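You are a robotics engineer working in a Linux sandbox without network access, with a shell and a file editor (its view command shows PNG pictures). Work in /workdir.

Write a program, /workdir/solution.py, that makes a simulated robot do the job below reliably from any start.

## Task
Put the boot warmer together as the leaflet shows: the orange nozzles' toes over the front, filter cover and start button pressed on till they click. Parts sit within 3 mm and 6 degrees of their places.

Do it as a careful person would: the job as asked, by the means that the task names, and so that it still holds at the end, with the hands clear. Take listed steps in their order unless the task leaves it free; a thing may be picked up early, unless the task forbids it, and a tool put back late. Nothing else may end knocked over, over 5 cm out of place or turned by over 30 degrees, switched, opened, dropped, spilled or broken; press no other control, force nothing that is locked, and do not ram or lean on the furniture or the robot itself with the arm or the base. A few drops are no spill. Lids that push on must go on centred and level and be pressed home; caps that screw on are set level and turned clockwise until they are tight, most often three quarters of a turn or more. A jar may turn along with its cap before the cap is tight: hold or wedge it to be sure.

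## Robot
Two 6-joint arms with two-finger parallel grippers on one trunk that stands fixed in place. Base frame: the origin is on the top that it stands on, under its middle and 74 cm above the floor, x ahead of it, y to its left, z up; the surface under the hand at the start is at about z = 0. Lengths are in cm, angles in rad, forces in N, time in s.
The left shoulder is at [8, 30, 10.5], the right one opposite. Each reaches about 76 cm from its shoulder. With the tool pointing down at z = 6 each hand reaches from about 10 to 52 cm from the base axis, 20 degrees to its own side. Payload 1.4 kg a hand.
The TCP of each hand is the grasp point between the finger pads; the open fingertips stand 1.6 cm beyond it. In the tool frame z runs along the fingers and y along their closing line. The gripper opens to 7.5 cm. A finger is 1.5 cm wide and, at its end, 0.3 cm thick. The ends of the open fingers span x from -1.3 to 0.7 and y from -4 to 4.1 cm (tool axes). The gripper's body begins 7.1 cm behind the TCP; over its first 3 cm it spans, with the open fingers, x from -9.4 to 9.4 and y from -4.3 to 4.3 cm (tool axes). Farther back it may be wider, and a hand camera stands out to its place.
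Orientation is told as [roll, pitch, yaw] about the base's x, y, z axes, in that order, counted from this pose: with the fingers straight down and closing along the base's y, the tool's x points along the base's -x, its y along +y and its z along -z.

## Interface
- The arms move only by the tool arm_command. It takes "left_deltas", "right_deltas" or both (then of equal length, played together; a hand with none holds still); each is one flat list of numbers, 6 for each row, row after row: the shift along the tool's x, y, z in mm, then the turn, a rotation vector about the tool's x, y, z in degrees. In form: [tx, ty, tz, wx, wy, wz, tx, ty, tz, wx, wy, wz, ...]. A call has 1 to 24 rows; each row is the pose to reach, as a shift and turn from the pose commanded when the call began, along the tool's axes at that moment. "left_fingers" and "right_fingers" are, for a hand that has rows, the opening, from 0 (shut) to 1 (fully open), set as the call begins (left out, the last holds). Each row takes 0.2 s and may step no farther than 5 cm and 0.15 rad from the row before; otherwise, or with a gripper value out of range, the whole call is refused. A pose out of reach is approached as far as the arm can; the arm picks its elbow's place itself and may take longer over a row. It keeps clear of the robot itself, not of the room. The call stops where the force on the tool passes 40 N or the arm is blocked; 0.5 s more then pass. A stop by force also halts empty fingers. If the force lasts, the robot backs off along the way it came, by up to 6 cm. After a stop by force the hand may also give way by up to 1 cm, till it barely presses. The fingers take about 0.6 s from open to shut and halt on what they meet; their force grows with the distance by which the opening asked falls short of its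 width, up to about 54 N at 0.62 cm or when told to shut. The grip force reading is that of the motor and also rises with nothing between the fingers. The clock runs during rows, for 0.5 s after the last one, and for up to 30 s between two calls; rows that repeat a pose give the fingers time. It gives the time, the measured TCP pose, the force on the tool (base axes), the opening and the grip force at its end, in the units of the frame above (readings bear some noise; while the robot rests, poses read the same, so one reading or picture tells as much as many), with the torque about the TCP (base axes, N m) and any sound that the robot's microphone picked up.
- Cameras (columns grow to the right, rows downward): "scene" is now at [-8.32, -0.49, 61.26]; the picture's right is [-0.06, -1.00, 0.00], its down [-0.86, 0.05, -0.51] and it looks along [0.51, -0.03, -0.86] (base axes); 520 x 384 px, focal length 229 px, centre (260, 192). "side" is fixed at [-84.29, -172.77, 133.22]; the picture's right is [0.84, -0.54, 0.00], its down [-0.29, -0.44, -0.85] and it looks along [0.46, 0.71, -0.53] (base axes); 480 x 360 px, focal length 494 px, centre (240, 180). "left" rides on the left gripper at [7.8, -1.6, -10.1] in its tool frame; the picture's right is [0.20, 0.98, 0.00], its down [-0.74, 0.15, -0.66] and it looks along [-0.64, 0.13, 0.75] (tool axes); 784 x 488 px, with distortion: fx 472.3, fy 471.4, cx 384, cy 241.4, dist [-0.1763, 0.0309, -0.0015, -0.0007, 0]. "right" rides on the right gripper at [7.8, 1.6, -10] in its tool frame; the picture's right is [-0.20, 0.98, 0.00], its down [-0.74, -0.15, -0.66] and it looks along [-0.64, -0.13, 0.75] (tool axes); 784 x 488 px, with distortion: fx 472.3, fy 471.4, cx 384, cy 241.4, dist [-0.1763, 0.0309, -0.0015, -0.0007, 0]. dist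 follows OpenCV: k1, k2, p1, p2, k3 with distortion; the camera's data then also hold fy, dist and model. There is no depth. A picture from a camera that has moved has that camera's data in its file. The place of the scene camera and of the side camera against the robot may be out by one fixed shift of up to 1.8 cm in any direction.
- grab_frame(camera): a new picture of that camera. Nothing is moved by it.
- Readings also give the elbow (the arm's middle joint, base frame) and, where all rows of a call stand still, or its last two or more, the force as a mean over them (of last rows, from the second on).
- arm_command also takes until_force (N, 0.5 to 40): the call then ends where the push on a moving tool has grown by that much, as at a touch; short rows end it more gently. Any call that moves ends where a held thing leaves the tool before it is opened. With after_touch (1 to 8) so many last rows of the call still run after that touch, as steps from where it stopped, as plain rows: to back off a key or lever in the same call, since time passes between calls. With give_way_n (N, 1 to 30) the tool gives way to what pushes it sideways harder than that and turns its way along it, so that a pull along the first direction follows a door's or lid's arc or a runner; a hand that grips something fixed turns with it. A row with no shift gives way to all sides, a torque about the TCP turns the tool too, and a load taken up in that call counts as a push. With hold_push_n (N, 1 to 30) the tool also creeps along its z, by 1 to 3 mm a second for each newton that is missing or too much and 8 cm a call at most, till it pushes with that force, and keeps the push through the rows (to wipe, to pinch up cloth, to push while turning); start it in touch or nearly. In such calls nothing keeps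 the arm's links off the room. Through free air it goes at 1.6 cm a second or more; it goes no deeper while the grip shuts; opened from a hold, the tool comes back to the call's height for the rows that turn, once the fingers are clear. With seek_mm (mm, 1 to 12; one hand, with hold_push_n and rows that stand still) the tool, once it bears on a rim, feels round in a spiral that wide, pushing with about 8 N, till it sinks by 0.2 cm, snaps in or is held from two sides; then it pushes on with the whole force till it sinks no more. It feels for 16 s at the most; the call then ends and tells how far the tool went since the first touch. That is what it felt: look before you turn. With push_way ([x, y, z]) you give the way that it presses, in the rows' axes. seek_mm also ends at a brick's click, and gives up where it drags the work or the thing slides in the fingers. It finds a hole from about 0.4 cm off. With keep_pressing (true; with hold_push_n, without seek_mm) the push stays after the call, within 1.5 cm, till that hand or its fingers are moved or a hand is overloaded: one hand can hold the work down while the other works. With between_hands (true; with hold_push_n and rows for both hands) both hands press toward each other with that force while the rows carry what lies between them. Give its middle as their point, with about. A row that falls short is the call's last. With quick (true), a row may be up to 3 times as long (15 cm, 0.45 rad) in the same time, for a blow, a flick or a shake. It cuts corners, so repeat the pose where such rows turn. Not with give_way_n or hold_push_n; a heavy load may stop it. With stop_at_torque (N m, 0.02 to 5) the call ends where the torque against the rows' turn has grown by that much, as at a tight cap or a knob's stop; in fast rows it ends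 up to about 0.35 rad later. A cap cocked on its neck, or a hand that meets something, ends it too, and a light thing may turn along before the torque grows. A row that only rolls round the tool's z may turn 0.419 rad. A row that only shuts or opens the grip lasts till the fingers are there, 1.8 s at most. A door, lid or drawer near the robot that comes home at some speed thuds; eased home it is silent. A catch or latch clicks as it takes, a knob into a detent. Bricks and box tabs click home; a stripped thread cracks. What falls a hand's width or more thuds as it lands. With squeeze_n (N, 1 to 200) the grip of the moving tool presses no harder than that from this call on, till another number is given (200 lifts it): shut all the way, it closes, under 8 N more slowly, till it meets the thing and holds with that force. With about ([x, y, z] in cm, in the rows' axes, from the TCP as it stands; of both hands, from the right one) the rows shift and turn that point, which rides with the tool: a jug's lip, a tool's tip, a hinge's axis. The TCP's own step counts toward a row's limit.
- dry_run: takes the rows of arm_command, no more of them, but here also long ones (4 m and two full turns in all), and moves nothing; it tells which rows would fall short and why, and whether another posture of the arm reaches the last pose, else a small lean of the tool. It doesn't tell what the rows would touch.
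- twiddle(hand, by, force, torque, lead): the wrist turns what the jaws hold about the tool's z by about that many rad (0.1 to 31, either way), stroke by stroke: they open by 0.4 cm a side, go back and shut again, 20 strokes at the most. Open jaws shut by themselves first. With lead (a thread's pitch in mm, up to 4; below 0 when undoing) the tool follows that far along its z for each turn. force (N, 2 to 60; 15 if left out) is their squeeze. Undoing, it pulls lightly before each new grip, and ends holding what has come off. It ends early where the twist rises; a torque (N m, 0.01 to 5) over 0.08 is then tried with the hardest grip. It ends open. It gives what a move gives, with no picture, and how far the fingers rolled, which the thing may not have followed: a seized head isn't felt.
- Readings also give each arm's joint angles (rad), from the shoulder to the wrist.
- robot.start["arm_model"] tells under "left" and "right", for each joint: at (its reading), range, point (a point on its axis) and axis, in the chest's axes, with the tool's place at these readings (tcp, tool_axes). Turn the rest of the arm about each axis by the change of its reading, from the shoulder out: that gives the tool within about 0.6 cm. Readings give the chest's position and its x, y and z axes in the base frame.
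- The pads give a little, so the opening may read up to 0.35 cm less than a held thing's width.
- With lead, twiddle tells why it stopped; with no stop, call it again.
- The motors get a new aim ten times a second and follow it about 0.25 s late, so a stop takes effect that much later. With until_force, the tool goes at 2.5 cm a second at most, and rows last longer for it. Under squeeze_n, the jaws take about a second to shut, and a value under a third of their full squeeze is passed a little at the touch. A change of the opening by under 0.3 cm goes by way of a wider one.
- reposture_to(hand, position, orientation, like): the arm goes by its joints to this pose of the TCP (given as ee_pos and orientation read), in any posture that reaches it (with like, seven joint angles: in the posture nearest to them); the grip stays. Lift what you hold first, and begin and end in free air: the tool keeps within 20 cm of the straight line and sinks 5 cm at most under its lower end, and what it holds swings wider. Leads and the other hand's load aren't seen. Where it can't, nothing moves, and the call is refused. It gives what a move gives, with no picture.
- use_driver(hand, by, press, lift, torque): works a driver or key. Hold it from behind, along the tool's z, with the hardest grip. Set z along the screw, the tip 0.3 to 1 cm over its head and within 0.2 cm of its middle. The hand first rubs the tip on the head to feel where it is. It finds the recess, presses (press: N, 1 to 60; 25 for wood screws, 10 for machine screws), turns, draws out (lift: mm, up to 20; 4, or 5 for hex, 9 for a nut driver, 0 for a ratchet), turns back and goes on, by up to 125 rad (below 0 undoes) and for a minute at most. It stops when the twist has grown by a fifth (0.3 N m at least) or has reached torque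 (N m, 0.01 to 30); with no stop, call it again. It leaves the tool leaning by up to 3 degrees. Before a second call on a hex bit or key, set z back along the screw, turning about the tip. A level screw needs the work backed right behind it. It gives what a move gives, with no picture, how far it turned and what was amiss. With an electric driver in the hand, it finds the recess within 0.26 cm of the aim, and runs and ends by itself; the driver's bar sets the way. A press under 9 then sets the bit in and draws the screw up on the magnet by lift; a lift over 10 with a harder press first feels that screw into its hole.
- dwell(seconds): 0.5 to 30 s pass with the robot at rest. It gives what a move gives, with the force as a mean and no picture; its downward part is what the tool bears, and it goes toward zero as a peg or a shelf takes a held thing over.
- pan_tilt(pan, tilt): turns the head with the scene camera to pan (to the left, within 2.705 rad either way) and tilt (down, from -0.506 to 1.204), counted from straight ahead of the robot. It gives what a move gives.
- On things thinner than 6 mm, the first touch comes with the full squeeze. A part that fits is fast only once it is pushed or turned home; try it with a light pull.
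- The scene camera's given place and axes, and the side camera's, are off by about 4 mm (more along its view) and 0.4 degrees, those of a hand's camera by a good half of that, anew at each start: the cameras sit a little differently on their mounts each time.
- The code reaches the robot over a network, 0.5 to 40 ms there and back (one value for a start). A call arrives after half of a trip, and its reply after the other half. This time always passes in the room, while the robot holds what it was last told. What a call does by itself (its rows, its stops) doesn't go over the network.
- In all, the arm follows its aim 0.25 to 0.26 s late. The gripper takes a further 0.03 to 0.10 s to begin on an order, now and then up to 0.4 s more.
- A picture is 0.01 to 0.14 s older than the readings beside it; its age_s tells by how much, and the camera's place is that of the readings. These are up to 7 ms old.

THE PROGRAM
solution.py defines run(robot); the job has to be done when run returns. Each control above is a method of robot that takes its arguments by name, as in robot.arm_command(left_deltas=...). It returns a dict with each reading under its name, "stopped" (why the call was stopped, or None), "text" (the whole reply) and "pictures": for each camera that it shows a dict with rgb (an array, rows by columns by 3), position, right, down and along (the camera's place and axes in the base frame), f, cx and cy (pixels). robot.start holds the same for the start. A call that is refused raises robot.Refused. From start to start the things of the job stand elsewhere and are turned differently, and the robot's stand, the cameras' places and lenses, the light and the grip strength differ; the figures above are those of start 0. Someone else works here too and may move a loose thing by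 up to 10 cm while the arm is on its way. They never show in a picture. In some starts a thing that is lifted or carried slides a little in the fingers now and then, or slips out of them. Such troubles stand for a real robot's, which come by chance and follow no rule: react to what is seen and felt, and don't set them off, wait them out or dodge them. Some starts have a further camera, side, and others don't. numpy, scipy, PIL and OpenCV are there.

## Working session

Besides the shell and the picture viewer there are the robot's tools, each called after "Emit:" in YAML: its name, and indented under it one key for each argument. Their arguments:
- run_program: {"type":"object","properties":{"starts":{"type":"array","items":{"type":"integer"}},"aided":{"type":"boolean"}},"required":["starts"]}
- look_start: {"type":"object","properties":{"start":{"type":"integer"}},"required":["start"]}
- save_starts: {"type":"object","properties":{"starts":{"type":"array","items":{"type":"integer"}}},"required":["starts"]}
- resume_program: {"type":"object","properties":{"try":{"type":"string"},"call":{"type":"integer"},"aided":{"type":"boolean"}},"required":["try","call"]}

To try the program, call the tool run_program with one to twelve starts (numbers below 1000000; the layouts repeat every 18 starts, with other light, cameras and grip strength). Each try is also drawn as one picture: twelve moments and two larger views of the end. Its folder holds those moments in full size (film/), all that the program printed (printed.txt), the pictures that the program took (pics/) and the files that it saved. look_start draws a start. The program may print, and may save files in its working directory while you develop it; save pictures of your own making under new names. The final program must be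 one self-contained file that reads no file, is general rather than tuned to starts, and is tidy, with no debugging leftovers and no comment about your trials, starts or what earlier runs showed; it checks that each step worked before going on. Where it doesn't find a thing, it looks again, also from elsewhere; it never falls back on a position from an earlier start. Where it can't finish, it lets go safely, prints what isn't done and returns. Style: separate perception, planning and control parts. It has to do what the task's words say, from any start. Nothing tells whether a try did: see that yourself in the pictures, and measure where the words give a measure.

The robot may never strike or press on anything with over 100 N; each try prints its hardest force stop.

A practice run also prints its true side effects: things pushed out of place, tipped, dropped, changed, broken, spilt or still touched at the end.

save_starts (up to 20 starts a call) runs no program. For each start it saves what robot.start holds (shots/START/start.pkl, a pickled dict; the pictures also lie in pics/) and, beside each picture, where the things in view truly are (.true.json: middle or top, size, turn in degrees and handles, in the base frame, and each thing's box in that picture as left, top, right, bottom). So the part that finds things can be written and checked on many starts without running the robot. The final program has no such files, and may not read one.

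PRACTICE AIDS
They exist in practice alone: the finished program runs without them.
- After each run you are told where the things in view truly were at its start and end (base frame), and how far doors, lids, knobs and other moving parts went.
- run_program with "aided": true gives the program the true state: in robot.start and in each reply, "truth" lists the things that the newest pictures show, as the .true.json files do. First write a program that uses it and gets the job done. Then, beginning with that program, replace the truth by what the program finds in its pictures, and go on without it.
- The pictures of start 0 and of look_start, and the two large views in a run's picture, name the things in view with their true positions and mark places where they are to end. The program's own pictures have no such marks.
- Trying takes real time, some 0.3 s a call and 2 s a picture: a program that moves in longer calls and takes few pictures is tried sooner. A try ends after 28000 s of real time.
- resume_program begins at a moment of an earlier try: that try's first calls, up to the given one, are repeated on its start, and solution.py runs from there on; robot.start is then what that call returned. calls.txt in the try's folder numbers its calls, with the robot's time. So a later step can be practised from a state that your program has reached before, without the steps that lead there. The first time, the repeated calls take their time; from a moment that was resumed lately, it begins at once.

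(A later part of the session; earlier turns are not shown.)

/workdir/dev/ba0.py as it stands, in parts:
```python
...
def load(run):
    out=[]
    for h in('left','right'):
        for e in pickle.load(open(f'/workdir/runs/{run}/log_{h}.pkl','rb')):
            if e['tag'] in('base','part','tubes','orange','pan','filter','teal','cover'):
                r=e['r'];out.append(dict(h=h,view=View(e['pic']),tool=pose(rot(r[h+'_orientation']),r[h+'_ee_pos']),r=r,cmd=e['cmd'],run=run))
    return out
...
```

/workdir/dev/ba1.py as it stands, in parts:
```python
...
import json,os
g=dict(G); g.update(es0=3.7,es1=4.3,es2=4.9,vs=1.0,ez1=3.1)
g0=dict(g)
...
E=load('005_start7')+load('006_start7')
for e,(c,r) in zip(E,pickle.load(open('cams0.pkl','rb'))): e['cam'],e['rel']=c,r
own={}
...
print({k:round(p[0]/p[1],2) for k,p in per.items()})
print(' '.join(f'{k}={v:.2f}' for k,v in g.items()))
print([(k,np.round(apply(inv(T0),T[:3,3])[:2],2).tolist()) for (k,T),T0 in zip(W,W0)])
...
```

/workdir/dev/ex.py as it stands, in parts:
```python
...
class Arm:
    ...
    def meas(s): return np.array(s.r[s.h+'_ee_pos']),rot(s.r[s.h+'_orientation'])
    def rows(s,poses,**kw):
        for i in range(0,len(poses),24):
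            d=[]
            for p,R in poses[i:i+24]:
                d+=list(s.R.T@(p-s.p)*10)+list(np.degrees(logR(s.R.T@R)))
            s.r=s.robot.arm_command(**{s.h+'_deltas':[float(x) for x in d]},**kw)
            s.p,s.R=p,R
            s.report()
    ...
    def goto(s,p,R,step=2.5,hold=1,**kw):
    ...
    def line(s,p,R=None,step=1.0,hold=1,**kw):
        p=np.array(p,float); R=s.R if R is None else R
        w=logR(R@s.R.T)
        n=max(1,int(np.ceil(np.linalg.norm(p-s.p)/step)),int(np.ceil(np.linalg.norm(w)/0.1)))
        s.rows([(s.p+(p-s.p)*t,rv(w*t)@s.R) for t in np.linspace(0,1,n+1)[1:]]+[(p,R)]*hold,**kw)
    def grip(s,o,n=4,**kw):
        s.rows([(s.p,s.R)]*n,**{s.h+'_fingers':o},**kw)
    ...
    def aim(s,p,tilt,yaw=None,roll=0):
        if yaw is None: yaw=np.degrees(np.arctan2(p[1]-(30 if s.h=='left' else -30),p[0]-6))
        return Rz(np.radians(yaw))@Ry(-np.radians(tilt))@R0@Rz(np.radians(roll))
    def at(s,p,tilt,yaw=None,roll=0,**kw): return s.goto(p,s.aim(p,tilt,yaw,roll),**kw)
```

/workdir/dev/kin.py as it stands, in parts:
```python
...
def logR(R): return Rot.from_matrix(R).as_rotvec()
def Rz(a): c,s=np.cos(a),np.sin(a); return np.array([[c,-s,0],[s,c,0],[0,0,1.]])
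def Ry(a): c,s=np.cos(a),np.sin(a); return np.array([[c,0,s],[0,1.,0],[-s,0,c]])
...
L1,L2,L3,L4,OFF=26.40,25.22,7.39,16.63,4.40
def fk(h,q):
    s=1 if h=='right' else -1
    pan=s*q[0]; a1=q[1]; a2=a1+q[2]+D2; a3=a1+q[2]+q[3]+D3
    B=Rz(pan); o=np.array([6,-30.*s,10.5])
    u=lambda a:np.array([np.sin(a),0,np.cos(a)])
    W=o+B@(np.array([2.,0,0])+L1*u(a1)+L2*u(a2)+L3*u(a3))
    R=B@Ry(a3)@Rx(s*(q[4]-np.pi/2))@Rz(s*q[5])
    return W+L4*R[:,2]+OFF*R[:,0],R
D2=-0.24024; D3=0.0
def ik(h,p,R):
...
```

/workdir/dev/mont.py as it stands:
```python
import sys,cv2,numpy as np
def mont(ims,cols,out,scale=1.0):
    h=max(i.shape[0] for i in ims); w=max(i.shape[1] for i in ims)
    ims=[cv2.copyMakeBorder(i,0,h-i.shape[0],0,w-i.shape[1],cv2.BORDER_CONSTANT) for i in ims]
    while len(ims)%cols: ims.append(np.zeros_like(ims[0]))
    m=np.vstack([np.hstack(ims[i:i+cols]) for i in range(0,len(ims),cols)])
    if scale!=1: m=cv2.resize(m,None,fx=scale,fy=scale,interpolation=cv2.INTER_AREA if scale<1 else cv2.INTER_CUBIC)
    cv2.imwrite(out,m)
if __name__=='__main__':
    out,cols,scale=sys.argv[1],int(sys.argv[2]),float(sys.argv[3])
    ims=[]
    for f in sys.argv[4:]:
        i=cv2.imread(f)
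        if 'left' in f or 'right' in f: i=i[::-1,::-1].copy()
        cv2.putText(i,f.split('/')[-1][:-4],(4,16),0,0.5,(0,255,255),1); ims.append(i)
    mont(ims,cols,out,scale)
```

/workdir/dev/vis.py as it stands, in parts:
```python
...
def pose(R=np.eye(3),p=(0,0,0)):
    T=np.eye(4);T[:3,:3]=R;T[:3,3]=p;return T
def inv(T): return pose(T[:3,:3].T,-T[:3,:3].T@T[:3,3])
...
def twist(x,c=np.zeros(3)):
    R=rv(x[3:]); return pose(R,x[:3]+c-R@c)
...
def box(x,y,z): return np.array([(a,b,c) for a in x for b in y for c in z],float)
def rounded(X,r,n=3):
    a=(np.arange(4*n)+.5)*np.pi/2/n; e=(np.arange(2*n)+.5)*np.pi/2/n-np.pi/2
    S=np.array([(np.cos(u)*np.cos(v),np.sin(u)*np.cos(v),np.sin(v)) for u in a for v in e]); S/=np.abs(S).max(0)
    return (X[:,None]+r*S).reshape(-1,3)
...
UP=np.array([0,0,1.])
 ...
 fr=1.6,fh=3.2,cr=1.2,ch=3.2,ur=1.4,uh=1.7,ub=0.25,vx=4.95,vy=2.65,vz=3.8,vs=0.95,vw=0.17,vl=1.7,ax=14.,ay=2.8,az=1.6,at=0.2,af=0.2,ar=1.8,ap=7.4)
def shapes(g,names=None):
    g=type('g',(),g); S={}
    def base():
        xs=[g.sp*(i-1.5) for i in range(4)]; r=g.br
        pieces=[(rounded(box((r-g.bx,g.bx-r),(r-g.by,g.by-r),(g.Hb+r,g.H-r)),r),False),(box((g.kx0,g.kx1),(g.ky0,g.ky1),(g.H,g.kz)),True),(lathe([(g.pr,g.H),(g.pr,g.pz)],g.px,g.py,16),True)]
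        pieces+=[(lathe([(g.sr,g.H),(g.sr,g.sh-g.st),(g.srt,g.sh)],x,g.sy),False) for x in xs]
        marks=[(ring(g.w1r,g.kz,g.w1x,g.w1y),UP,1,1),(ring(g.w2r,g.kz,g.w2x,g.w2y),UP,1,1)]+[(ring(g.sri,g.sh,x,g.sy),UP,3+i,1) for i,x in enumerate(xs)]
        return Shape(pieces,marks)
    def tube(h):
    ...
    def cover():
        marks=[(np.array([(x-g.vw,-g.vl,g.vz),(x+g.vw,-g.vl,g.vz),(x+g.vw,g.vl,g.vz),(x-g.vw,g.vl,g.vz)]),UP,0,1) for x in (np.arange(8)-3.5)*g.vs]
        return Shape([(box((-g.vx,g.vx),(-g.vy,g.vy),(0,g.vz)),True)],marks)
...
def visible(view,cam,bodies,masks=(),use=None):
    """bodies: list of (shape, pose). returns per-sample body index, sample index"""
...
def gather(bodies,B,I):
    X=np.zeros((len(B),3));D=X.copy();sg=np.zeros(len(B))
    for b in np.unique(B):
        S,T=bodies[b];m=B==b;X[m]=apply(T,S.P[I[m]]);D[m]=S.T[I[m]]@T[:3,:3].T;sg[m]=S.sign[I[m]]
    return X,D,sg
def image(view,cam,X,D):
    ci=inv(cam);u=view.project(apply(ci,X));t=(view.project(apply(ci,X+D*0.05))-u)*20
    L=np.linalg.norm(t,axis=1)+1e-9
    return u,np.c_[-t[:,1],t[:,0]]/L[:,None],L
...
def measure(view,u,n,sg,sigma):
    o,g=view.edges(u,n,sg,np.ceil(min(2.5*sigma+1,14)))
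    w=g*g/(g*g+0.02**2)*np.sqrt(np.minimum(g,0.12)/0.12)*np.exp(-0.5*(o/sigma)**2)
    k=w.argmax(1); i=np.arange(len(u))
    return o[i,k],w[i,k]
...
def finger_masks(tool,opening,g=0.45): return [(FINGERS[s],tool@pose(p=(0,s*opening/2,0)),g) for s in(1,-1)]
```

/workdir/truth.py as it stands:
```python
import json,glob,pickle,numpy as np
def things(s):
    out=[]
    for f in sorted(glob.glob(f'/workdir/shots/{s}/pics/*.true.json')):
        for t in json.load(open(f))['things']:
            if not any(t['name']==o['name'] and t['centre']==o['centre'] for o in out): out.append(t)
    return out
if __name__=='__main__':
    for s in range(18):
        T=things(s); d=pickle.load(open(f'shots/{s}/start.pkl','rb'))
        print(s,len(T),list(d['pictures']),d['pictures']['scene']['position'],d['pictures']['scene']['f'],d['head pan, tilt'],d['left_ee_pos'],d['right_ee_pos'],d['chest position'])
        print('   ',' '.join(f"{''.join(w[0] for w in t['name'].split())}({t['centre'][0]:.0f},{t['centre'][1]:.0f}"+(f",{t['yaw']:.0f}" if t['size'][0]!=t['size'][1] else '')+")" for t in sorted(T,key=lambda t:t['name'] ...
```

View /workdir/v/a.png

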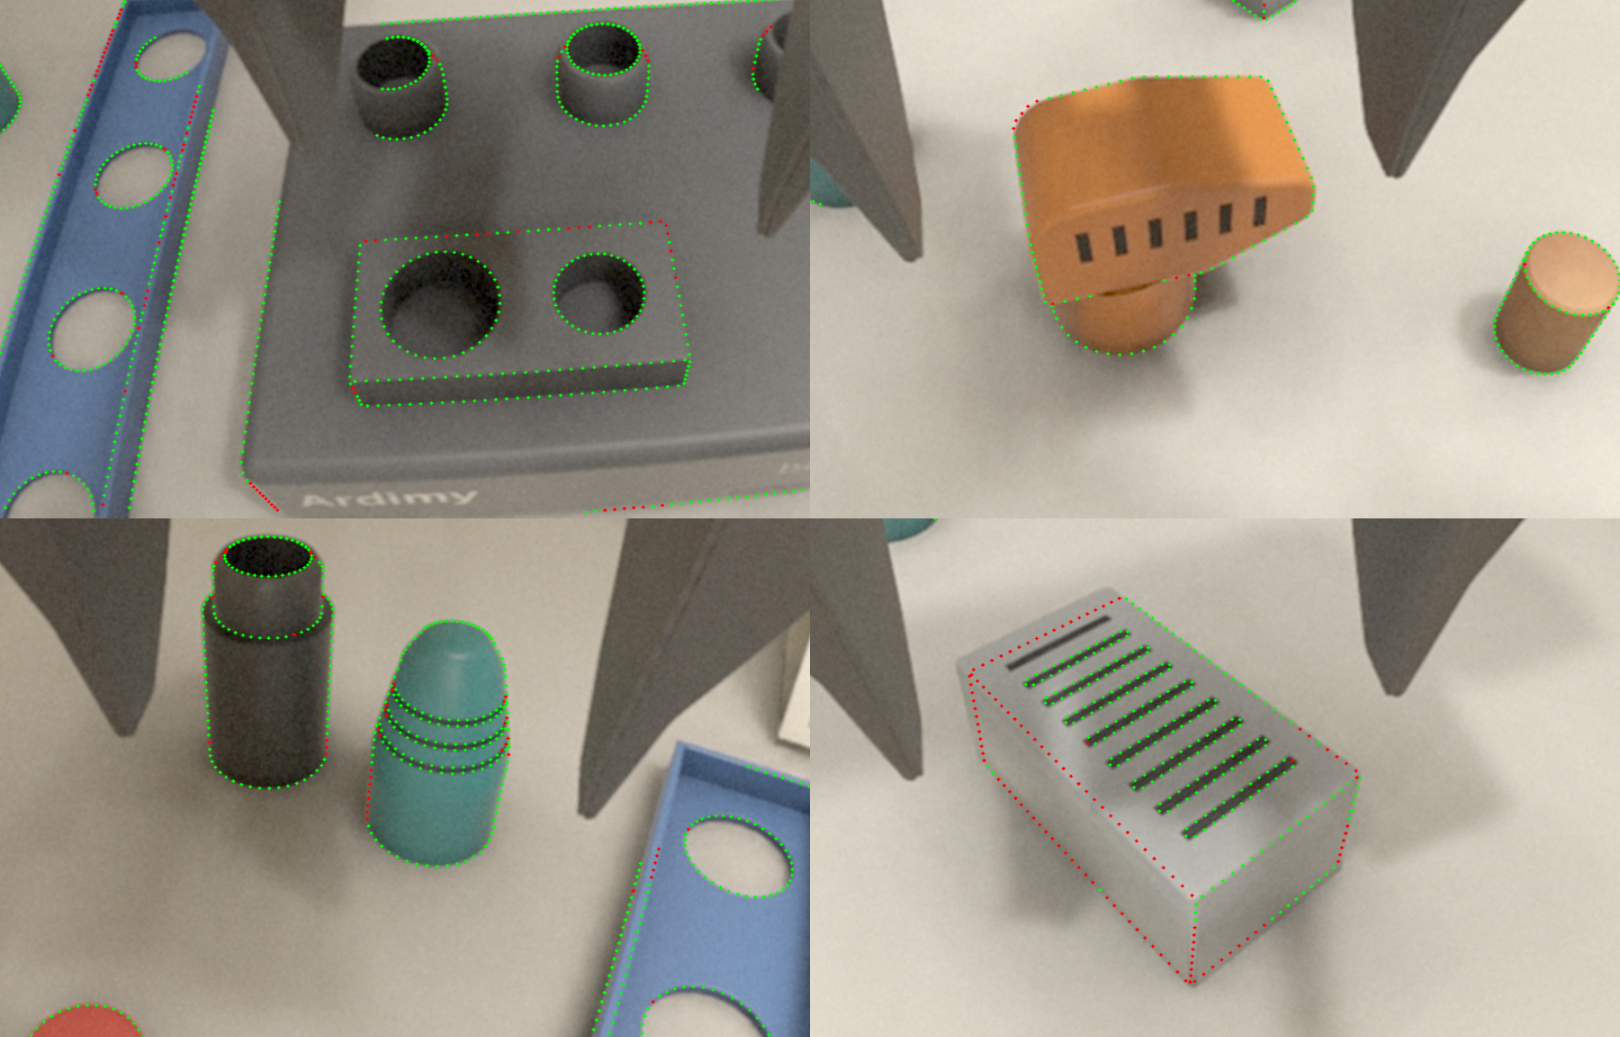

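```bash
cd /workdir/dev; python3 - <<'E'
import pickle,re
g,W,C=pickle.load(open('ba1.pkl','rb'))
g.update(vx=4.9,vs=0.9,Hb=0.0,br=0.5,bb=0.3,st=0.5,srt=1.35,nrt=1.35,ub=0.2)
s=open('vis.py').read()
a=s.index('G=dict(');b=s.index('def shapes')
s=s[:a]+'G=dict('+','.join(f'{k}={v:.2f}' for k,v in g.items())+')\n'+s[b:]
s=s.replace('(np.arange(8)-3.5)','(np.arange(9)-4)')
s=s.replace("(rounded(box((r-g.bx,g.bx-r),(r-g.by,g.by-r),(g.Hb+r,g.H-r)),r),False)","(np.vstack([rounded(box((r-g.bx,g.bx-r),(r-g.by,g.by-r),(g.H-r,)),r),rounded(box((g.bb-g.bx,g.bx-g.bb),(g.bb-g.by,g.by-g.bb),(g.Hb+g.bb,)),g.bb)]),False)")
open('vis.py','w').write(s)
s=open('ba1.py').read()
s=s.replace("; g.update(es0=3.7,es1=4.3,es2=4.9,vs=1.0,ez1=3.1)","").replace("pickle.load(open('cams0.pkl','rb'))","pickle.load(open('ba1.pkl','rb'))[2]")
open('ba1.py','w').write(s)
E
python3 ba1.py | sed 's/np.float64//g' | head -2
cat > cal0.py <<'E'
from ba0 import *
from scipy.optimize import least_squares
g,W,C=pickle.load(open('ba1.pkl','rb'))
E=load('005_start7')+load('006_start7')
for e,(c,r) in zip(E,C): e['cam'],e['rel']=c,r
def joints(h,q):
    s=1 if h=='right' else -1
    pan=s*q[0]; a1=q[1]; a2=a1+q[2]+D2; a3=a1+q[2]+q[3]
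    B=Rz(pan); o=np.array([6,-30.*s,10.5]); u=lambda a:B@np.array([np.sin(a),0,np.cos(a)])
    S=o+B@[2,0,0];El=S+L1*u(a1);W4=El+L2*u(a2);W=W4+L3*u(a3);p,R=fk(h,q)
    pts=[o,S,El,W4,W,W];ax=[UP*s,B[:,1],B[:,1],B[:,1],s*(B@Ry(a3))[:,0],s*R[:,2]]
    masses=[(1.2,(S+El)/2,1),(1.0,(El+W4)/2,2),(0.45,(W4+W)/2,3),(0.4,W+R[:,2]*1,4),(0.5,W+R[:,2]*8+R[:,0]*0.5,5)]
    return np.array([sum(np.cross(c-pts[j],[0,0,-9.81*m])@ax[j]/100 for m,c,k in masses if k>=j) for j in range(6)])
for h in('left','right'):
    F=[e for e in E if e['h']==h];rel=F[0]['rel']
    for e in F:
        e['q']=ik(h,e['tool'][:3,3],e['tool'][:3,:3]);e['tau']=joints(h,e['q']);e['dq']=ik(h,*e['cmd'])-e['q']
    def res(x,use):
        out=[]
        for e in F:
            q=e['q']+x[:6]+use[0]*x[12:18]*e['tau']+use[1]*x[18:24]*e['dq']
            p,R=fk(h,q);T=twist(x[24:30]*use[2],np.array([6,30 if h=='left' else -30,0]))@pose(R,p)@twist(x[6:12],inv(rel)[:3,3])
            M=e['cam']@rel
            out+=[*(M[:3,3]-T[:3,3]),*(logR(M[:3,:3]@T[:3,:3].T)*20)]
        return np.r_[out,x[:6]*.1,x[6:9]*.1,x[9:12]*10,x[12:18]*.1,x[18:24]*.01,x[24:27]*.1,x[27:]*3]
    for use in((0,0,0),(1,0,0),(1,1,0),(1,0,1)):
        r=least_squares(res,np.zeros(30),args=(use,));x=r.x;R=r.fun[:6*len(F)].reshape(-1,6)
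        print(h,use,'rms',np.round(R.std(0)*[1,1,1,57.3/20,57.3/20,57.3/20],2),'off',np.round(np.degrees(x[:6]),1),'cam',np.round(x[6:9],2),np.round(np.degrees(x[9:12]),1),*([np.round(np.degrees(x[12:18]),2)] if use[0] else []),*([np.round(x[18:24],2)] if use[1] else []),*([np.round(x[24:27],2),np.round(np.degrees(x[27:]),1)] if use[2] else []))
    r=least_squares(res,np.zeros(30),args=((1,0,0),));x=r.x
    for e in F[:14]:
        M=e['cam']@rel@inv(twist(x[6:12],inv(rel)[:3,3]))
        print(np.round(np.degrees(ik(h,M[:3,3],M[:3,:3])-e['q']),1),np.round(np.degrees(e['q'])).astype(int),np.round(e['tau'][1:],1))
E
python3 cal0.py
```

```text
{'base': (0.89), 'pan': (0.88), 'grey': (0.9), 'orange': (0.91), 'filter': (0.86), 'cover': (0.86), 'teal': (0.95), 'black': (0.91), 'cedar': (0.89), 'button': (0.97)}
H=5.01 Hb=-0.18 br=0.71 bx=14.98 by=8.98 sp=7.21 sy=4.22 sr=1.62 sh=7.20 st=0.84 srt=1.25 sri=1.25 kx0=-11.49 kx1=-2.51 ky0=-6.98 ky1=-2.60 kz=6.73 w1x=-9.10 w1y=-4.78 w1r=1.66 w2x=-4.70 w2y=-4.78 w2r=1.26 px=9.52 py=-4.99 pr=0.41 pz=5.89 tr=1.96 tneck=1.81 nr=1.62 nt=0.48 nrt=1.25 nri=1.26 gh=10.30 bh=7.30 er0=1.96 ez1=3.20 er2=1.39 ez2=5.94 er3=0.97 ez3=6.65 er4=0.64 ez4=6.80 es0=3.68 es1=4.37 es2=5.07 on=2.92 ow=1.75 oy0=1.97 oz0=2.83 oy1=1.92 oz1=5.51 oy2=1.40 oz2=6.10 oy3=-1.22 oz3=6.28 oy4=-4.44 oz4=5.45 oy5=-4.50 oz5=4.24 oy6=-1.99 oz6=2.82 fr=1.56 fh=3.07 cr=1.18 ch=3.03 ur=1.35 uh=1.57 ub=0.05 vx=4.94 vy=2.63 vz=3.71 vs=0.90 vw=0.14 vl=1.71 ax=13.98 ay=2.83 az=1.34 at=0.28 af=0.27 ar=1.73 ap=7.22 bb=0.64
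left (0, 0, 0) rms [0.29 0.67 0.32 0.39 0.26 0.17] off [-1.7  2.4 -3.2  5.7 -0.  -2.4] cam [-0.06 -0.13  0.84] [ 0.1 -0.   0. ]
left (1, 0, 0) rms [0.21 0.65 0.24 0.6  0.43 0.2 ] off [-1.6  3.1 -8.7  6.5  0.  -2.4] cam [-0.03 -0.15  1.48] [0.1 0.1 0. ] [ 0.   -0.13  0.81  2.36  2.1  20.38]
left (1, 1, 0) rms [0.21 0.65 0.24 0.6  0.39 0.23] off [-1.6  3.1 -8.9  6.4 -0.  -2.4] cam [-0.02 -0.15  1.45] [0.1 0.1 0. ] [ 0.   -0.13  0.86  2.47  1.33 25.25] [-0.12  0.28  0.32  0.46 -0.29  0.12]
left (1, 0, 1) rms [0.05 0.06 0.06 0.1  0.1  0.14] off [ 0.   0.4 -1.2  5.6 -0.2 -0.7] cam [ 0.16 -0.15  0.04] [ 0.1 -0.1  0. ] [0.   0.05 0.17 0.44 1.44 6.9 ] [ 2.22  0.1  -0.67] [-0.1 -1.  -0. ]
[-2.4  2.9 -5.8  7.9  0.1 -3.1] [42  4 85 80 91  3] [ 5.1  4.6  0.2 -0.   0. ]
[-3.6  2.  -3.6  6.5 -0.5 -4.2] [ 47 -20  98  82  93   8] [ 2.   4.5  0.4 -0.  -0. ]
[-1.6  3.5 -6.8  8.   0.5 -2.5] [39 10 80 85 92 25] [ 5.9  4.5  0.1 -0.  -0. ]
[-2.4  3.4 -6.8  8.7  0.3 -3. ] [ 43  15  75  80  87 -21] [6.7 4.6 0.2 0.  0. ]
[-3.   2.3 -4.   6.9 -0.9 -3.7] [ 33 -14 111  59  89 -53] [ 3.2  5.   0.5 -0.   0. ]
[-2.3  1.6 -3.3  6.8 -0.2 -3.1] [ 45  -9 104  60  94  57] [ 3.8  5.   0.5 -0.  -0. ]
[-2.8  2.9 -5.   7.4 -0.7 -3.8] [ 35  -9 105  64  88 -95] [ 3.8  5.   0.4 -0.   0. ]
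[-2.   2.3 -4.5  7.4  0.2 -2.8] [45 -3 98 66 91 94] [ 4.5  4.9  0.4  0.  -0. ]
[-3.8  0.6 -2.   4.8 -1.3 -4.7] [ 61 -31 115  72 116 -55] [ 0.8  4.8  0.5 -0.2  0. ]
[-3.7  2.8 -4.   7.6 -1.  -4.7] [ 28 -24 106  70  68  63] [ 1.7  4.8  0.5  0.2 -0. ]
[-2.4  2.8 -5.5  7.7  0.1 -3.1] [42  4 85 80 90  4] [ 5.1  4.6  0.2 -0.  -0. ]
[-1.4  3.6 -7.   8.3  0.3 -2.3] [29 11 85 80 90  2] [ 6.   4.6  0.1 -0.   0. ]
[-1.4  2.2 -4.4  7.1  0.5 -2.3] [ 54   8  82  78 106  52] [ 5.8  4.7  0.2 -0.1  0. ]
[ 1.   3.4 -5.8  7.2 -0.7  0.2] [-22  -1 110  65  90   2] [ 4.5  4.6  0.1 -0.   0. ]
right (0, 0, 0) rms [0.12 0.17 0.17 0.53 0.43 0.23] off [-0.1 -0.8  1.3 -1.1 -1.2 -2.5] cam [-0.22 -0.2   0.11] [ 0.1 -0.2  0. ]
right (1, 0, 0) rms [0.12 0.17 0.12 0.47 0.44 0.23] off [-0.  -1.6 -2.  -0.5 -1.1 -2.4] cam [-0.25 -0.2   0.45] [ 0.1 -0.1  0. ] [-0.    0.11  0.56  0.3   1.59 -0.82]
right (1, 1, 0) rms [0.12 0.17 0.12 0.46 0.44 0.23] off [-0.  -1.6 -1.9 -0.5 -1.1 -2.4] cam [-0.24 -0.19  0.43] [ 0.1 -0.1  0. ] [ 0.    0.11  0.57  0.28  1.34 -3.08] [-0.28 -0.07 -0.17 -0.07 -0.14 -0.2 ]
right (1, 0, 1) rms [0.12 0.16 0.07 0.42 0.36 0.23] off [-0.5 -1.5  0.  -0.9 -1.7 -2.7] cam [-0.25 -0.24  0.42] [ 0.  -0.1  0. ] [0.   0.08 0.22 0.44 1.15 2.09] [-0.01 -0.04  0.13] [-0.5 -0.3 -0. ]
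[ 0.2 -0.9  0.7 -0.4 -1.1 -2.2] [56 -3 86 77 92  6] [ 4.3  4.7  0.4 -0.  -0. ]
[ 0.9 -0.9  0.4  0.  -0.5 -1.7] [ 63 -29 107  73  96  11] [ 0.9  4.7  0.6 -0.   0. ]
[ 0.2 -0.9  0.9 -0.6 -0.9 -2.3] [51 18 71 81 94 26] [ 7.   4.6  0.2 -0.  -0. ]
[ 0.1 -1.   1.1 -0.5 -0.7 -2.4] [54  9 86 60 93 55] [ 6.2  5.   0.5 -0.  -0. ]
[-0.1 -0.7  0.5 -0.1 -1.1 -2.5] [ 46   3  95  57  89 -52] [ 5.5  5.1  0.5 -0.   0. ]
[ 0.2 -0.8  0.9 -0.6 -0.6 -2.2] [56 16 76 68 91 93] [ 7.1  4.9  0.4  0.  -0. ]
[ 0.  -0.5  0.2  0.  -1.1 -2.5] [ 48  10  86  64  89 -94] [ 6.3  5.   0.4 -0.   0. ]
[ 0.4 -0.4  0.   0.5 -0.9 -1.9] [ 65 -15 107  61 113 -63] [ 3.1  5.   0.5 -0.2  0. ]
[ 0.4 -1.3  1.  -0.6 -0.5 -2.4] [44 -6 94 64 69 66] [ 4.1  5.   0.6  0.2 -0. ]
[-0.1 -0.8  0.7 -0.5 -1.3 -2.5] [43 27 62 85 90  2] [ 8.   4.5  0.1  0.  -0. ]
[ 0.2 -0.7  1.1 -0.7 -0.9 -2.2] [ 62  26  58  83 105  49] [ 8.   4.6  0.3 -0.1  0. ]
[-0.6 -1.5  0.6 -0.1 -1.5 -2.8] [ 19 -25 125  65  91   2] [ 1.6  4.9  0.3 -0.  -0. ]
[-0.8 -1.   0.2 -0.1 -1.6 -3.2] [ 15 -10 115  71  87 -51] [3.4 4.6 0.1 0.  0. ]
[-0.3 -1.5  1.  -0.7 -1.3 -2.7] [ 20  -6 113  71  94  54] [ 3.8  4.6  0.  -0.   0. ]
```

```bash
cd /workdir/dev; cat > cal1.py <<'E'
exec(open('cal0.py').read().split("for h in('left','right'):")[0])
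S=shapes(g);bodies=[(S[k],T) for k,T in W]
for h in('left','right'):
    F=[e for e in E if e['h']==h];rel=F[0]['rel'];prev=None
    for e in F:
        e['q']=ik(h,e['tool'][:3,3],e['tool'][:3,:3]);e['tau']=joints(h,e['q']);e['dq']=ik(h,*e['cmd'])-e['q']
        e['mv']=np.zeros(6) if prev is None else np.tanh((e['q']-prev)/0.02);prev=e['q']
        v,cam=e['view'],e['cam'];B,I=visible(v,cam,bodies,finger_masks(cam@rel,7.5));X,D,sg=gather(bodies,B,I);u,n,L=image(v,cam,X,D)
        o,w=measure(v,u,n,sg,1.2);J=jac(v,cam,X,n,e['tool'][:3,3]);w=w*np.minimum(L,8)/8
        e['cov']=np.linalg.inv(J.T@(J*w[:,None]))*2**2+np.diag([.03]*3+[.0008]*3)**2;e['L']=np.linalg.inv(np.linalg.cholesky(e['cov']))
    def res(x,use,raw=False):
        out=[]
        for e in F:
            q=e['q']+x[:6]+use[0]*x[12:18]*e['tau']+use[1]*x[18:24]*e['mv']
            p,R=fk(h,q);T=twist(x[24:30]*use[2],np.array([6,30 if h=='left' else -30,0]))@pose(R,p)@twist(x[6:12],inv(rel)[:3,3])
            M=e['cam']@rel;d=np.r_[M[:3,3]-T[:3,3],logR(M[:3,:3]@T[:3,:3].T)]
            out+=list(d if raw else e['L']@d)
        return np.array(out) if raw else np.r_[out,x[:6]/.07,x[6:9]/.3,x[9:12]/.005,x[12:18]/[.001,.005,.005,.02,.02,.02],x[18:24]/.01,x[24:27]/2,x[27:]/.02]
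    for use in((0,0,1),(1,0,1),(1,1,1)):
        r=least_squares(res,np.zeros(30),args=(use,));x=r.x;R=res(x,use,True).reshape(-1,6)*[1,1,1,57.3,57.3,57.3]
        print(h,use,round(r.cost*2/len(F)/6,2),'rms',np.round(R.std(0),2),'off',np.round(np.degrees(x[:6]),1),'cam',np.round(x[6:9],2),np.round(np.degrees(x[9:12]),1),*([np.round(np.degrees(x[12:18]),2)] if use[0] else []),*([np.round(np.degrees(x[18:24]),2)] if use[1] else []),*([np.round(x[24:27],2),np.round(np.degrees(x[27:]),1)] if use[2] else []))
    if h=='right':
        for e,d in zip(F,R): print(np.round(d,2),np.round(np.sqrt(np.diag(e['cov']))*[1,1,1,57.3,57.3,57.3],2))
E
python3 cal1.py
```

```text
left (0, 0, 1) 2.77 rms [0.05 0.07 0.06 0.13 0.12 0.14] off [ 0.1  0.7 -0.3  5.5 -0.2 -0.6] cam [ 0.16 -0.15 -0.28] [ 0.1 -0.1  0. ] [ 2.25  0.13 -0.91] [-0.1 -1.  -0. ]
left (1, 0, 1) 2.44 rms [0.05 0.06 0.06 0.11 0.11 0.14] off [ 0.1  0.4 -0.9  5.5 -0.2 -0.6] cam [ 0.15 -0.14 -0.  ] [ 0.1 -0.1  0. ] [-0.    0.05  0.14  0.46  1.19  0.77] [ 2.26  0.12 -0.67] [-0.1 -1.  -0. ]
left (1, 1, 1) 1.5 rms [0.05 0.04 0.06 0.1  0.1  0.1 ] off [ 0.1  0.6 -1.2  5.5 -0.3 -0.6] cam [ 0.18 -0.13 -0.03] [ 0.1 -0.1  0. ] [0.   0.05 0.18 0.31 1.42 0.46] [-0.12 -0.03  0.03 -0.04 -0.02 -0.05] [ 2.23  0.17 -0.67] [-0.1 -1.1 -0. ]
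right (0, 0, 1) 8.47 rms [0.12 0.17 0.09 0.51 0.34 0.23] off [-0.4 -0.5  0.7 -0.7 -1.7 -2.6] cam [-0.23 -0.25  0.05] [ 0.  -0.2  0. ] [ 0.08 -0.05 -0.25] [-0.3 -0.5 -0. ]
right (1, 0, 1) 6.57 rms [0.12 0.15 0.09 0.45 0.38 0.24] off [-0.3 -1.3  1.1 -1.2 -1.5 -2.6] cam [-0.24 -0.26  0.46] [-0.  -0.1  0. ] [-0.    0.09  0.08  0.7   1.38  0.3 ] [ 0.12 -0.01  0.29] [-0.2 -0.5 -0. ]
right (1, 1, 1) 5.91 rms [0.12 0.15 0.08 0.44 0.37 0.22] off [-0.2 -1.2  1.  -1.4 -1.5 -2.5] cam [-0.22 -0.25  0.41] [ 0.  -0.1  0. ] [0.   0.08 0.12 0.53 1.39 0.04] [-0.11 -0.05 -0.06 -0.06 -0.07 -0.07] [ 0.13 -0.07  0.32] [-0.2 -0.5 -0. ]
[-0.04  0.03 -0.01  0.11  0.04 -0.06] [0.04 0.04 0.04 0.06 0.08 0.06]
[-0.11 -0.    0.05 -0.15 -0.08 -0.11] [0.05 0.05 0.04 0.07 0.08 0.07]
[-0.05 -0.   -0.01 -0.07 -0.07 -0.02] [0.04 0.04 0.04 0.07 0.12 0.06]
[-0.03  0.04 -0.02 -0.03 -0.15 -0.09] [0.04 0.04 0.04 0.06 0.1  0.06]
[ 0.06 -0.03 -0.02  0.01  0.03 -0.05] [0.04 0.04 0.04 0.07 0.09 0.07]
[-0.03  0.08 -0.06 -0.17 -0.17 -0.05] [0.04 0.04 0.04 0.08 0.1  0.06]
[0.06 0.04 0.01 0.08 0.   0.1 ] [0.04 0.04 0.04 0.07 0.08 0.06]
[-0.09  0.05  0.07 -0.24 -0.05 -0.19] [0.05 0.04 0.05 0.08 0.11 0.07]
[-0.02 -0.01  0.01 -0.06 -0.16 -0.  ] [0.05 0.04 0.05 0.07 0.13 0.06]
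[ 0.   -0.05 -0.02 -0.    0.03  0.12] [0.04 0.04 0.04 0.07 0.13 0.06]
[-0.12  0.08 -0.03  0.03 -0.24  0.04] [0.04 0.04 0.04 0.06 0.09 0.06]
[-0.03 -0.12  0.05  0.13  0.12 -0.09] [0.04 0.04 0.05 0.07 0.13 0.08]
[ 0.08 -0.14  0.05  0.22  0.31  0.11] [0.04 0.03 0.04 0.07 0.1  0.06]
[ 0.03 -0.03 -0.02  0.03 -0.02  0.17] [0.04 0.04 0.04 0.12 0.16 0.1 ]
[ 0.08 -0.02  0.01  0.09  0.23  0.05] [0.04 0.03 0.03 0.08 0.13 0.08]
[ 0.07 -0.12 -0.06  0.21  0.23  0.13] [0.04 0.04 0.04 0.12 0.12 0.08]
[ 0.07  0.    0.11  0.12  0.26 -0.08] [0.04 0.04 0.04 0.08 0.11 0.07]
[ 0.01  0.01  0.08 -0.02  0.2   0.06] [0.04 0.04 0.06 0.12 0.15 0.08]
[-0.04 -0.21 -0.02  0.22  0.1   0.04] [0.05 0.04 0.05 0.14 0.23 0.11]
[-0.52  0.63  0.34 -2.   -1.6  -0.97] [0.06 0.04 0.07 0.17 0.16 0.12]
[ 0.02 -0.11 -0.05  0.14  0.03  0.08] [0.04 0.04 0.04 0.08 0.16 0.1 ]
[ 0.01 -0.02 -0.07  0.08 -0.03  0.06] [0.04 0.03 0.03 0.07 0.11 0.08]
```

```bash
cd /workdir
cat > solution.py <<'E'
import sys; sys.path.insert(0,'/workdir/dev')
from ex import *
import io,contextlib
def run(robot):
  with open('out.txt','w') as f, contextlib.redirect_stdout(f):
    R=Arm(robot,'right')
    def rep(tag):
        p,M=R.meas(); print('#',tag,np.round((p-tgt)*10,1),np.round(np.degrees(logR(M@Rt.T)),1),R.r['right_wrist_force'],R.r['time'])
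    for tgt,tilt in (([30,-5,14],20),([42,-28,20],35)):
        tgt=np.array(tgt,float);Rt=R.aim(tgt,tilt)
        R.goto(tgt+[0,0,3],Rt); R.line(tgt,step=0.6);rep('arrive')
        R.line(R.p,hold=4);rep('wait')
        for i in range(4):
            p,M=R.meas();R.line(R.p+tgt-p,Rt@M.T@R.R,hold=0);rep('corr')
        for i in range(4):
            R.line(R.p+[0,0,-0.2],hold=0);rep('down2mm')
        for i in range(4):
            R.line(R.p+[0.1,0,0],hold=0);rep('x1mm')
        for i in range(3):
            R.line(R.p+[0,0.1,0],hold=0);rep('y1mm')
        for amp in (0.01,0.02):
            q=ik('right',tgt,Rt)
            R.rows([fk('right',q+amp*a) for a in (1,-.8,.6,-.45,.3,-.2,.1,0,0)]);rep('dither')
        R.line(tgt+[0,0,1],Rt);rep('up');R.line(tgt,Rt,step=0.1);rep('slow')
        R.line(tgt+[0,0,1],Rt);rep('up');R.line(tgt,Rt,step=0.5);rep('fast')
    R.at([28,-36,14],20);tgt=np.array([27.,-36,1.5]);Rt=R.R
    R.grip(0);R.line([27,-36,4]);rep('above')
    R.line([27,-36,-1],step=0.25,hold=0,until_force=6);rep('touch');print('#',R.r['text'].split('\n')[-8:],R.r['stopped'])
    R.p,R.R=R.meas()
    R.line(R.p);rep('hold');R.line(R.p+[0,0,2]);rep('up2');print('# expected',(R.p-tgt)*10)
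    R.line([27,-36,2.5]);rep('above')
    R.rows([(R.p,R.R)]*10,hold_push_n=10,push_way=[float(x) for x in R.R.T@[0,0,-1]]);rep('push');print('#',R.r['text'].split('\n')[-8:],R.r['stopped'])
    R.p,R.R=R.meas()
    R.line(R.p);rep('hold');R.line(R.p+[0,0,2]);rep('up2');print('# expected',(R.p-tgt)*10)
    R.line([27,-36,1.5]);rep('above')
    for i in range(6): R.line(R.p+[0,0,-0.3]);rep('press3mm')
E
```

```text
(no output)
```

Emit:
run_program:
  starts: [7]

```text
start 7: the program ran to its end; ended at 78 s after 65 calls; force stops 0; side effects: none; picture: runs/007_start7/film.png
truly, at the start (base frame, cm): boot warmer base middle [35.8, 5.6, 3.6], turned -90.0 degrees; drip pan middle [37.6, 28.8, 0.8], turned 0.0 degrees; long grey tube middle [11.6, 12.7, 5.2], turned -112.0 degrees; long grey tube middle [25.9, 49.6, 5.2], turned -22.0 degrees; long grey tube middle [18.2, 3.5, 5.2], turned -48.0 degrees; long grey tube middle [10.7, -5.8, 5.2], turned -57.0 degrees; short black tube middle [46.0, 44.2, 3.7], turned 9.0 degrees; orange boot nozzle middle [17.6, 34.7, 3.2], turned -98.0 degrees; teal glove nozzle middle [45.6, 38.2, 3.4], turned -93.0 degrees; short black tube middle [49.1, -18.2, 3.7], turned 51.0 degrees; orange boot nozzle middle [29.8, -22.6, 3.2], turned -30.0 degrees; teal glove nozzle middle [40.2, -18.3, 3.4], turned 130.0 degrees; air filter middle [19.1, -15.8, 1.6], turned -73.0 degrees; cedar cartridge middle [21.5, -28.4, 1.6], turned 90.0 degrees; filter cover middle [37.7, -37.7, 1.9], turned -93.0 degrees; start button middle [33.5, 41.5, 0.9], turned 3.0 degrees
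truly, at the end (base frame, cm): boot warmer base middle [35.8, 5.6, 3.6], turned -90.0 degrees; drip pan middle [37.6, 28.8, 0.8], turned 0.0 degrees; long grey tube middle [11.6, 12.7, 5.2], turned -112.0 degrees; long grey tube middle [25.9, 49.6, 5.2], turned -22.0 degrees; long grey tube middle [18.2, 3.5, 5.2], turned -48.0 degrees; long grey tube middle [10.7, -5.8, 5.2], turned -57.0 degrees; short black tube middle [46.0, 44.2, 3.7], turned 9.0 degrees; orange boot nozzle middle [17.6, 34.7, 3.2], turned -98.0 degrees; teal glove nozzle middle [45.6, 38.2, 3.4], turned -93.0 degrees; short black tube middle [49.1, -18.2, 3.7], turned 51.0 degrees; orange boot nozzle middle [29.8, -22.6, 3.2], turned -30.0 degrees; teal glove nozzle middle [40.2, -18.3, 3.4], turned 130.0 degrees; air filter middle [19.1, -15.8, 1.6], turned -73.0 degrees; cedar cartridge middle [21.5, -28.4, 1.6], turned 90.0 degrees; filter cover middle [37.7, -37.7, 1.9], turned -93.0 degrees; start button middle [33.5, 41.5, 0.9], turned 3.0 degrees
```

```bash
cd /workdir; grep '^#' runs/007_start7/out.txt | sed 's/  */ /g' | cut -c1-700
```

```text
# arrive [ 0. -0.6 -1. ] [-0.3 0.6 0.2] [0.4, 0.9, 0.6] 5.1
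# wait [ 0. -0.7 -0.9] [-0.3 0.6 0.2] [0.7, 1.2, 0.7] 6.6
# corr [0.3 0.1 1. ] [ 0.2 0. -0.2] [4.8, 3.7, 2.2] 7.3
# corr [ 0.1 -0.1 -0.7] [ 0. 0. -0.3] [3.0, 1.6, 0.2] 8.0
# corr [-0.5 -0.5 -0.1] [ 0.1 -0.3 0.2] [2.0, 1.4, 0.5] 8.7
# corr [-0.3 -0.4 0.9] [-0. -0.2 0.1] [-1.6, -2.0, -1.0] 9.4
# down2mm [ 0.5 -0.4 0.9] [ 0.1 -0.3 0.1] [1.3, 0.3, 2.0] 10.1
# down2mm [ 1.2 0.1 -0.2] [ 0.2 -0.4 -0. ] [3.6, 4.0, 2.5] 10.8
# down2mm [ 0.6 1.1 -2.3] [ 0.1 -0.4 0.2] [1.1, 0.0, 1.8] 11.5
# down2mm [ 1.3 1.5 -3.8] [ 0.1 -0.4 0.2] [-0.1, 0.2, 3.1] 12.2
# x1mm [ 1.2 1.5 -3.7] [ 0.1 -0.4 0.2] [-0.5, 0.0, 0.8] 12.9
# x1mm [ 2.7 1.4 -5.3] [ 0.2 -0.4 0.1] [-4.9, -4.0, -2.9] 13.6
# x1mm [ 2.7 1.7 -6.3] [ 0.1 -0.3 0.1] [-0.7, -1.2, -1.0] 14.3
# x1mm [ 3.6 1. -6.5] [ 0.1 -0.3 0.1] [-1.6, -1.6, -1.0] 15.0
# y1mm [ 3.5 1. -6.5] [ 0.1 -0.3 0.1] [-1.3, -1.1, -0.2] 15.7
# y1mm [ 3.5 2.2 -6.4] [-0. -0.4 0.1] [-4.1, -3.5, -3.5] 16.4
# y1mm [ 3.7 2.6 -6.4] [ 0. -0.3 0.2] [-1.9, -1.7, -1.9] 17.1
# dither [-0.3 -0.8 -0.2] [-0.1 0.1 0. ] [-1.0, -2.0, -0.5] 19.4
# dither [ 0.1 -0.8 -0.5] [-0.2 0.2 0. ] [0.0, -1.0, -0.9] 21.7
# up [ 0.6 -0.7 9.9] [0.1 0.1 0.1] [-1.6, -2.0, -1.4] 22.6
# slow [-0.7 -0.8 0.2] [-0.1 0.3 0.1] [0.9, 1.5, 0.7] 25.3
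# up [-0.5 -0.6 9.5] [-0. 0.2 0.1] [-0.4, -0.6, -0.7] 26.2
# fast [-0.2 -0.7 2.1] [-0.1 0.2 -0. ] [1.4, 0.4, 1.7] 27.3
# arrive [ 0.4 -0.2 0.2] [-0.3 0.2 -0.1] [3.0, -0.3, 1.4] 32.1
# wait [ 0.4 -0.2 0.2] [-0.3 0.2 -0.1] [1.9, 0.6, 0.7] 33.6
# corr [-1.3 -0.5 0.1] [ 0. 0.2 -0.1] [2.6, 0.8, 2.3] 34.3
# corr [-0.9 0.2 0.1] [0.1 0.2 0.1] [1.1, -0.2, -0.2] 35.0
# corr [ 0.5 0.2 -0.4] [ 0. -0.5 0. ] [1.9, 0.4, 1.5] 35.7
# corr [ 0.6 0.1 -0.2] [ 0.3 -0.4 0.1] [-5.5, 0.0, -5.6] 36.4
# down2mm [ 0.6 -0.1 -0.8] [ 0.2 -0.2 -0. ] [-2.7, -0.3, 0.2] 37.1
# down2mm [ 1.1 0.6 -1.3] [ 0.2 -0.2 0.1] [-0.2, -0.1, 0.1] 37.8
# down2mm [ 0.6 0.7 -4.2] [0.2 0.1 0.1] [0.6, 0.1, 1.4] 38.5
# down2mm [ 0.9 0.8 -6. ] [0.2 0.1 0.1] [0.2, -0.5, 1.5] 39.2
# x1mm [ 1.3 0.9 -6.4] [0.2 0.1 0.1] [-1.7, -0.4, 0.0] 39.9
# x1mm [ 1.3 0.9 -6.4] [0.2 0.1 0.1] [-0.4, -0.6, 0.4] 40.6
# x1mm [ 1.9 0.4 -7. ] [0.2 0.1 0.1] [-1.8, -0.7, -1.3] 41.3
# x1mm [ 3.4 0.2 -7.8] [ 0.2 0.2 -0. ] [-1.8, 0.1, -0.8] 42.0
# y1mm [ 3.2 1.1 -7.6] [0.1 0.2 0.1] [-1.8, 0.1, -1.6] 42.8
# y1mm [ 3.8 2. -6.8] [0.2 0.1 0.2] [-1.8, -0.6, -1.3] 43.5
# y1mm [ 3.8 2.3 -6.8] [0.2 0.1 0.2] [-0.5, -0.1, 0.7] 44.1
# dither [-0.5 -0.5 -0.5] [ 0.1 0.2 -0.1] [-1.8, 0.4, -2.1] 46.5
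# dither [-1.8 -0.5 -0.7] [ 0.1 0.2 -0. ] [-0.2, -0.6, -0.4] 48.8
# up [ 0.1 -0.3 10.8] [ 0.1 -0.4 -0. ] [-1.4, -0.3, -0.7] 49.7
# slow [-0.6 -0.3 -0.3] [ 0.1 0.4 -0. ] [2.0, 0.0, 1.0] 52.4
# up [-0.6 -0.7 10.1] [ 0.1 -0.1 -0.1] [-1.0, 0.5, -2.1] 53.3
# fast [-1. 0.1 -1.6] [ 0.1 0.5 -0. ] [2.1, -0.3, 0.6] 54.4
# above [-0.2 -0.5 26.9] [-0.2 0.1 -0.1] [1.2, -0.4, 1.3] 61.3
# touch [-1.1 -1.6 2.1] [-0.1 0.1 -0.1] [-0.6, 0.8, 0.4] 64.2
# ['right_grip_force: 38.8', 'right_joint angles: [-0.284, -0.284, 0.0, 2.505, 0.574, 1.567, -0.017]', 'right_elbow: [0.81, -28.5, 35.81]', "right joints allow a turn about the tool's z of: [2.269, -2.269]", 'chest position: [0.01, 0.0, 10.5]', 'chest axes: [[1.0, 0.0, 0.0], [0.0, 1.0, 0.0], [0.0, 0.0, 1.0]]', 'head pan, tilt: [0.129, 1.035]', "stopped in row 12 (right hand): the force on the tool changed by as much as was asked; the commanded pose now lies on the row's line, as far along as the tool got"] stopped in row 12 (right hand): the force on the tool changed by as much as was asked; the commanded pose now lies on the row's line, as far along as the tool got
# hold [-1.1 -1.6 2.1] [-0.1 0.1 -0.1] [-1.0, 1.1, 1.0] 65.1
# up2 [-2.1 -0.4 19.3] [-0.1 0.3 0.1] [2.5, -1.0, -0.3] 66.2
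# expected [-1.1 -1.6 22.1]
# above [ 1.7 1. 10.7] [-0. -0.1 0.2] [-0.9, -0.4, 1.8] 67.3
# push [1.5 1.2 1.7] [-0. -0.1 0.2] [-2.4, -1.1, 13.0] 69.8
# ['right_opening: 0.0', 'right_grip_force: 38.9', 'right_joint angles: [-0.271, -0.279, 0.0, 2.505, 0.565, 1.569, -0.007]', 'right_elbow: [0.89, -28.62, 35.91]', "right joints allow a turn about the tool's z of: [2.269, -2.269]", 'chest position: [0.01, 0.0, 10.5]', 'chest axes: [[1.0, 0.0, 0.0001], [0.0, 1.0, -0.0002], [-0.0001, 0.0002, 1.0]]', 'head pan, tilt: [0.129, 1.035]'] None
# hold [1.5 1.2 1.7] [-0. -0.1 0.2] [-2.8, 0.6, 12.8] 70.7
# up2 [-0.4 1.3 6.6] [0.2 0.6 0.1] [-0.6, -0.3, -1.6] 71.8
# expected [ 1.5 1.2 21.7]
# above [1.8 0.3 1.5] [-0.1 -0.3 -0. ] [-2.4, 0.2, 13.7] 73.1
# press3mm [1.7 0.1 1.4] [-0. -0.6 -0.1] [-4.2, 2.0, 17.1] 74.0
# press3mm [1.7 0.2 1. ] [-0. -0.5 -0. ] [-5.1, 1.9, 20.5] 74.9
# press3mm [1.3 0.1 0.1] [ 0. -0.3 -0.1] [-4.7, 1.8, 22.3] 75.8
# press3mm [ 1.1 0. -0.8] [ 0.1 -0.1 -0.1] [-4.0, 1.7, 26.2] 76.7
# press3mm [ 1.3 0.6 -1.1] [ 0.1 -0.1 -0. ] [-6.7, 1.5, 30.8] 77.6
# press3mm [-0.1 0.9 -2.6] [ 0.1 -0.1 -0. ] [-10.3, 4.1, 37.5] 78.5
```

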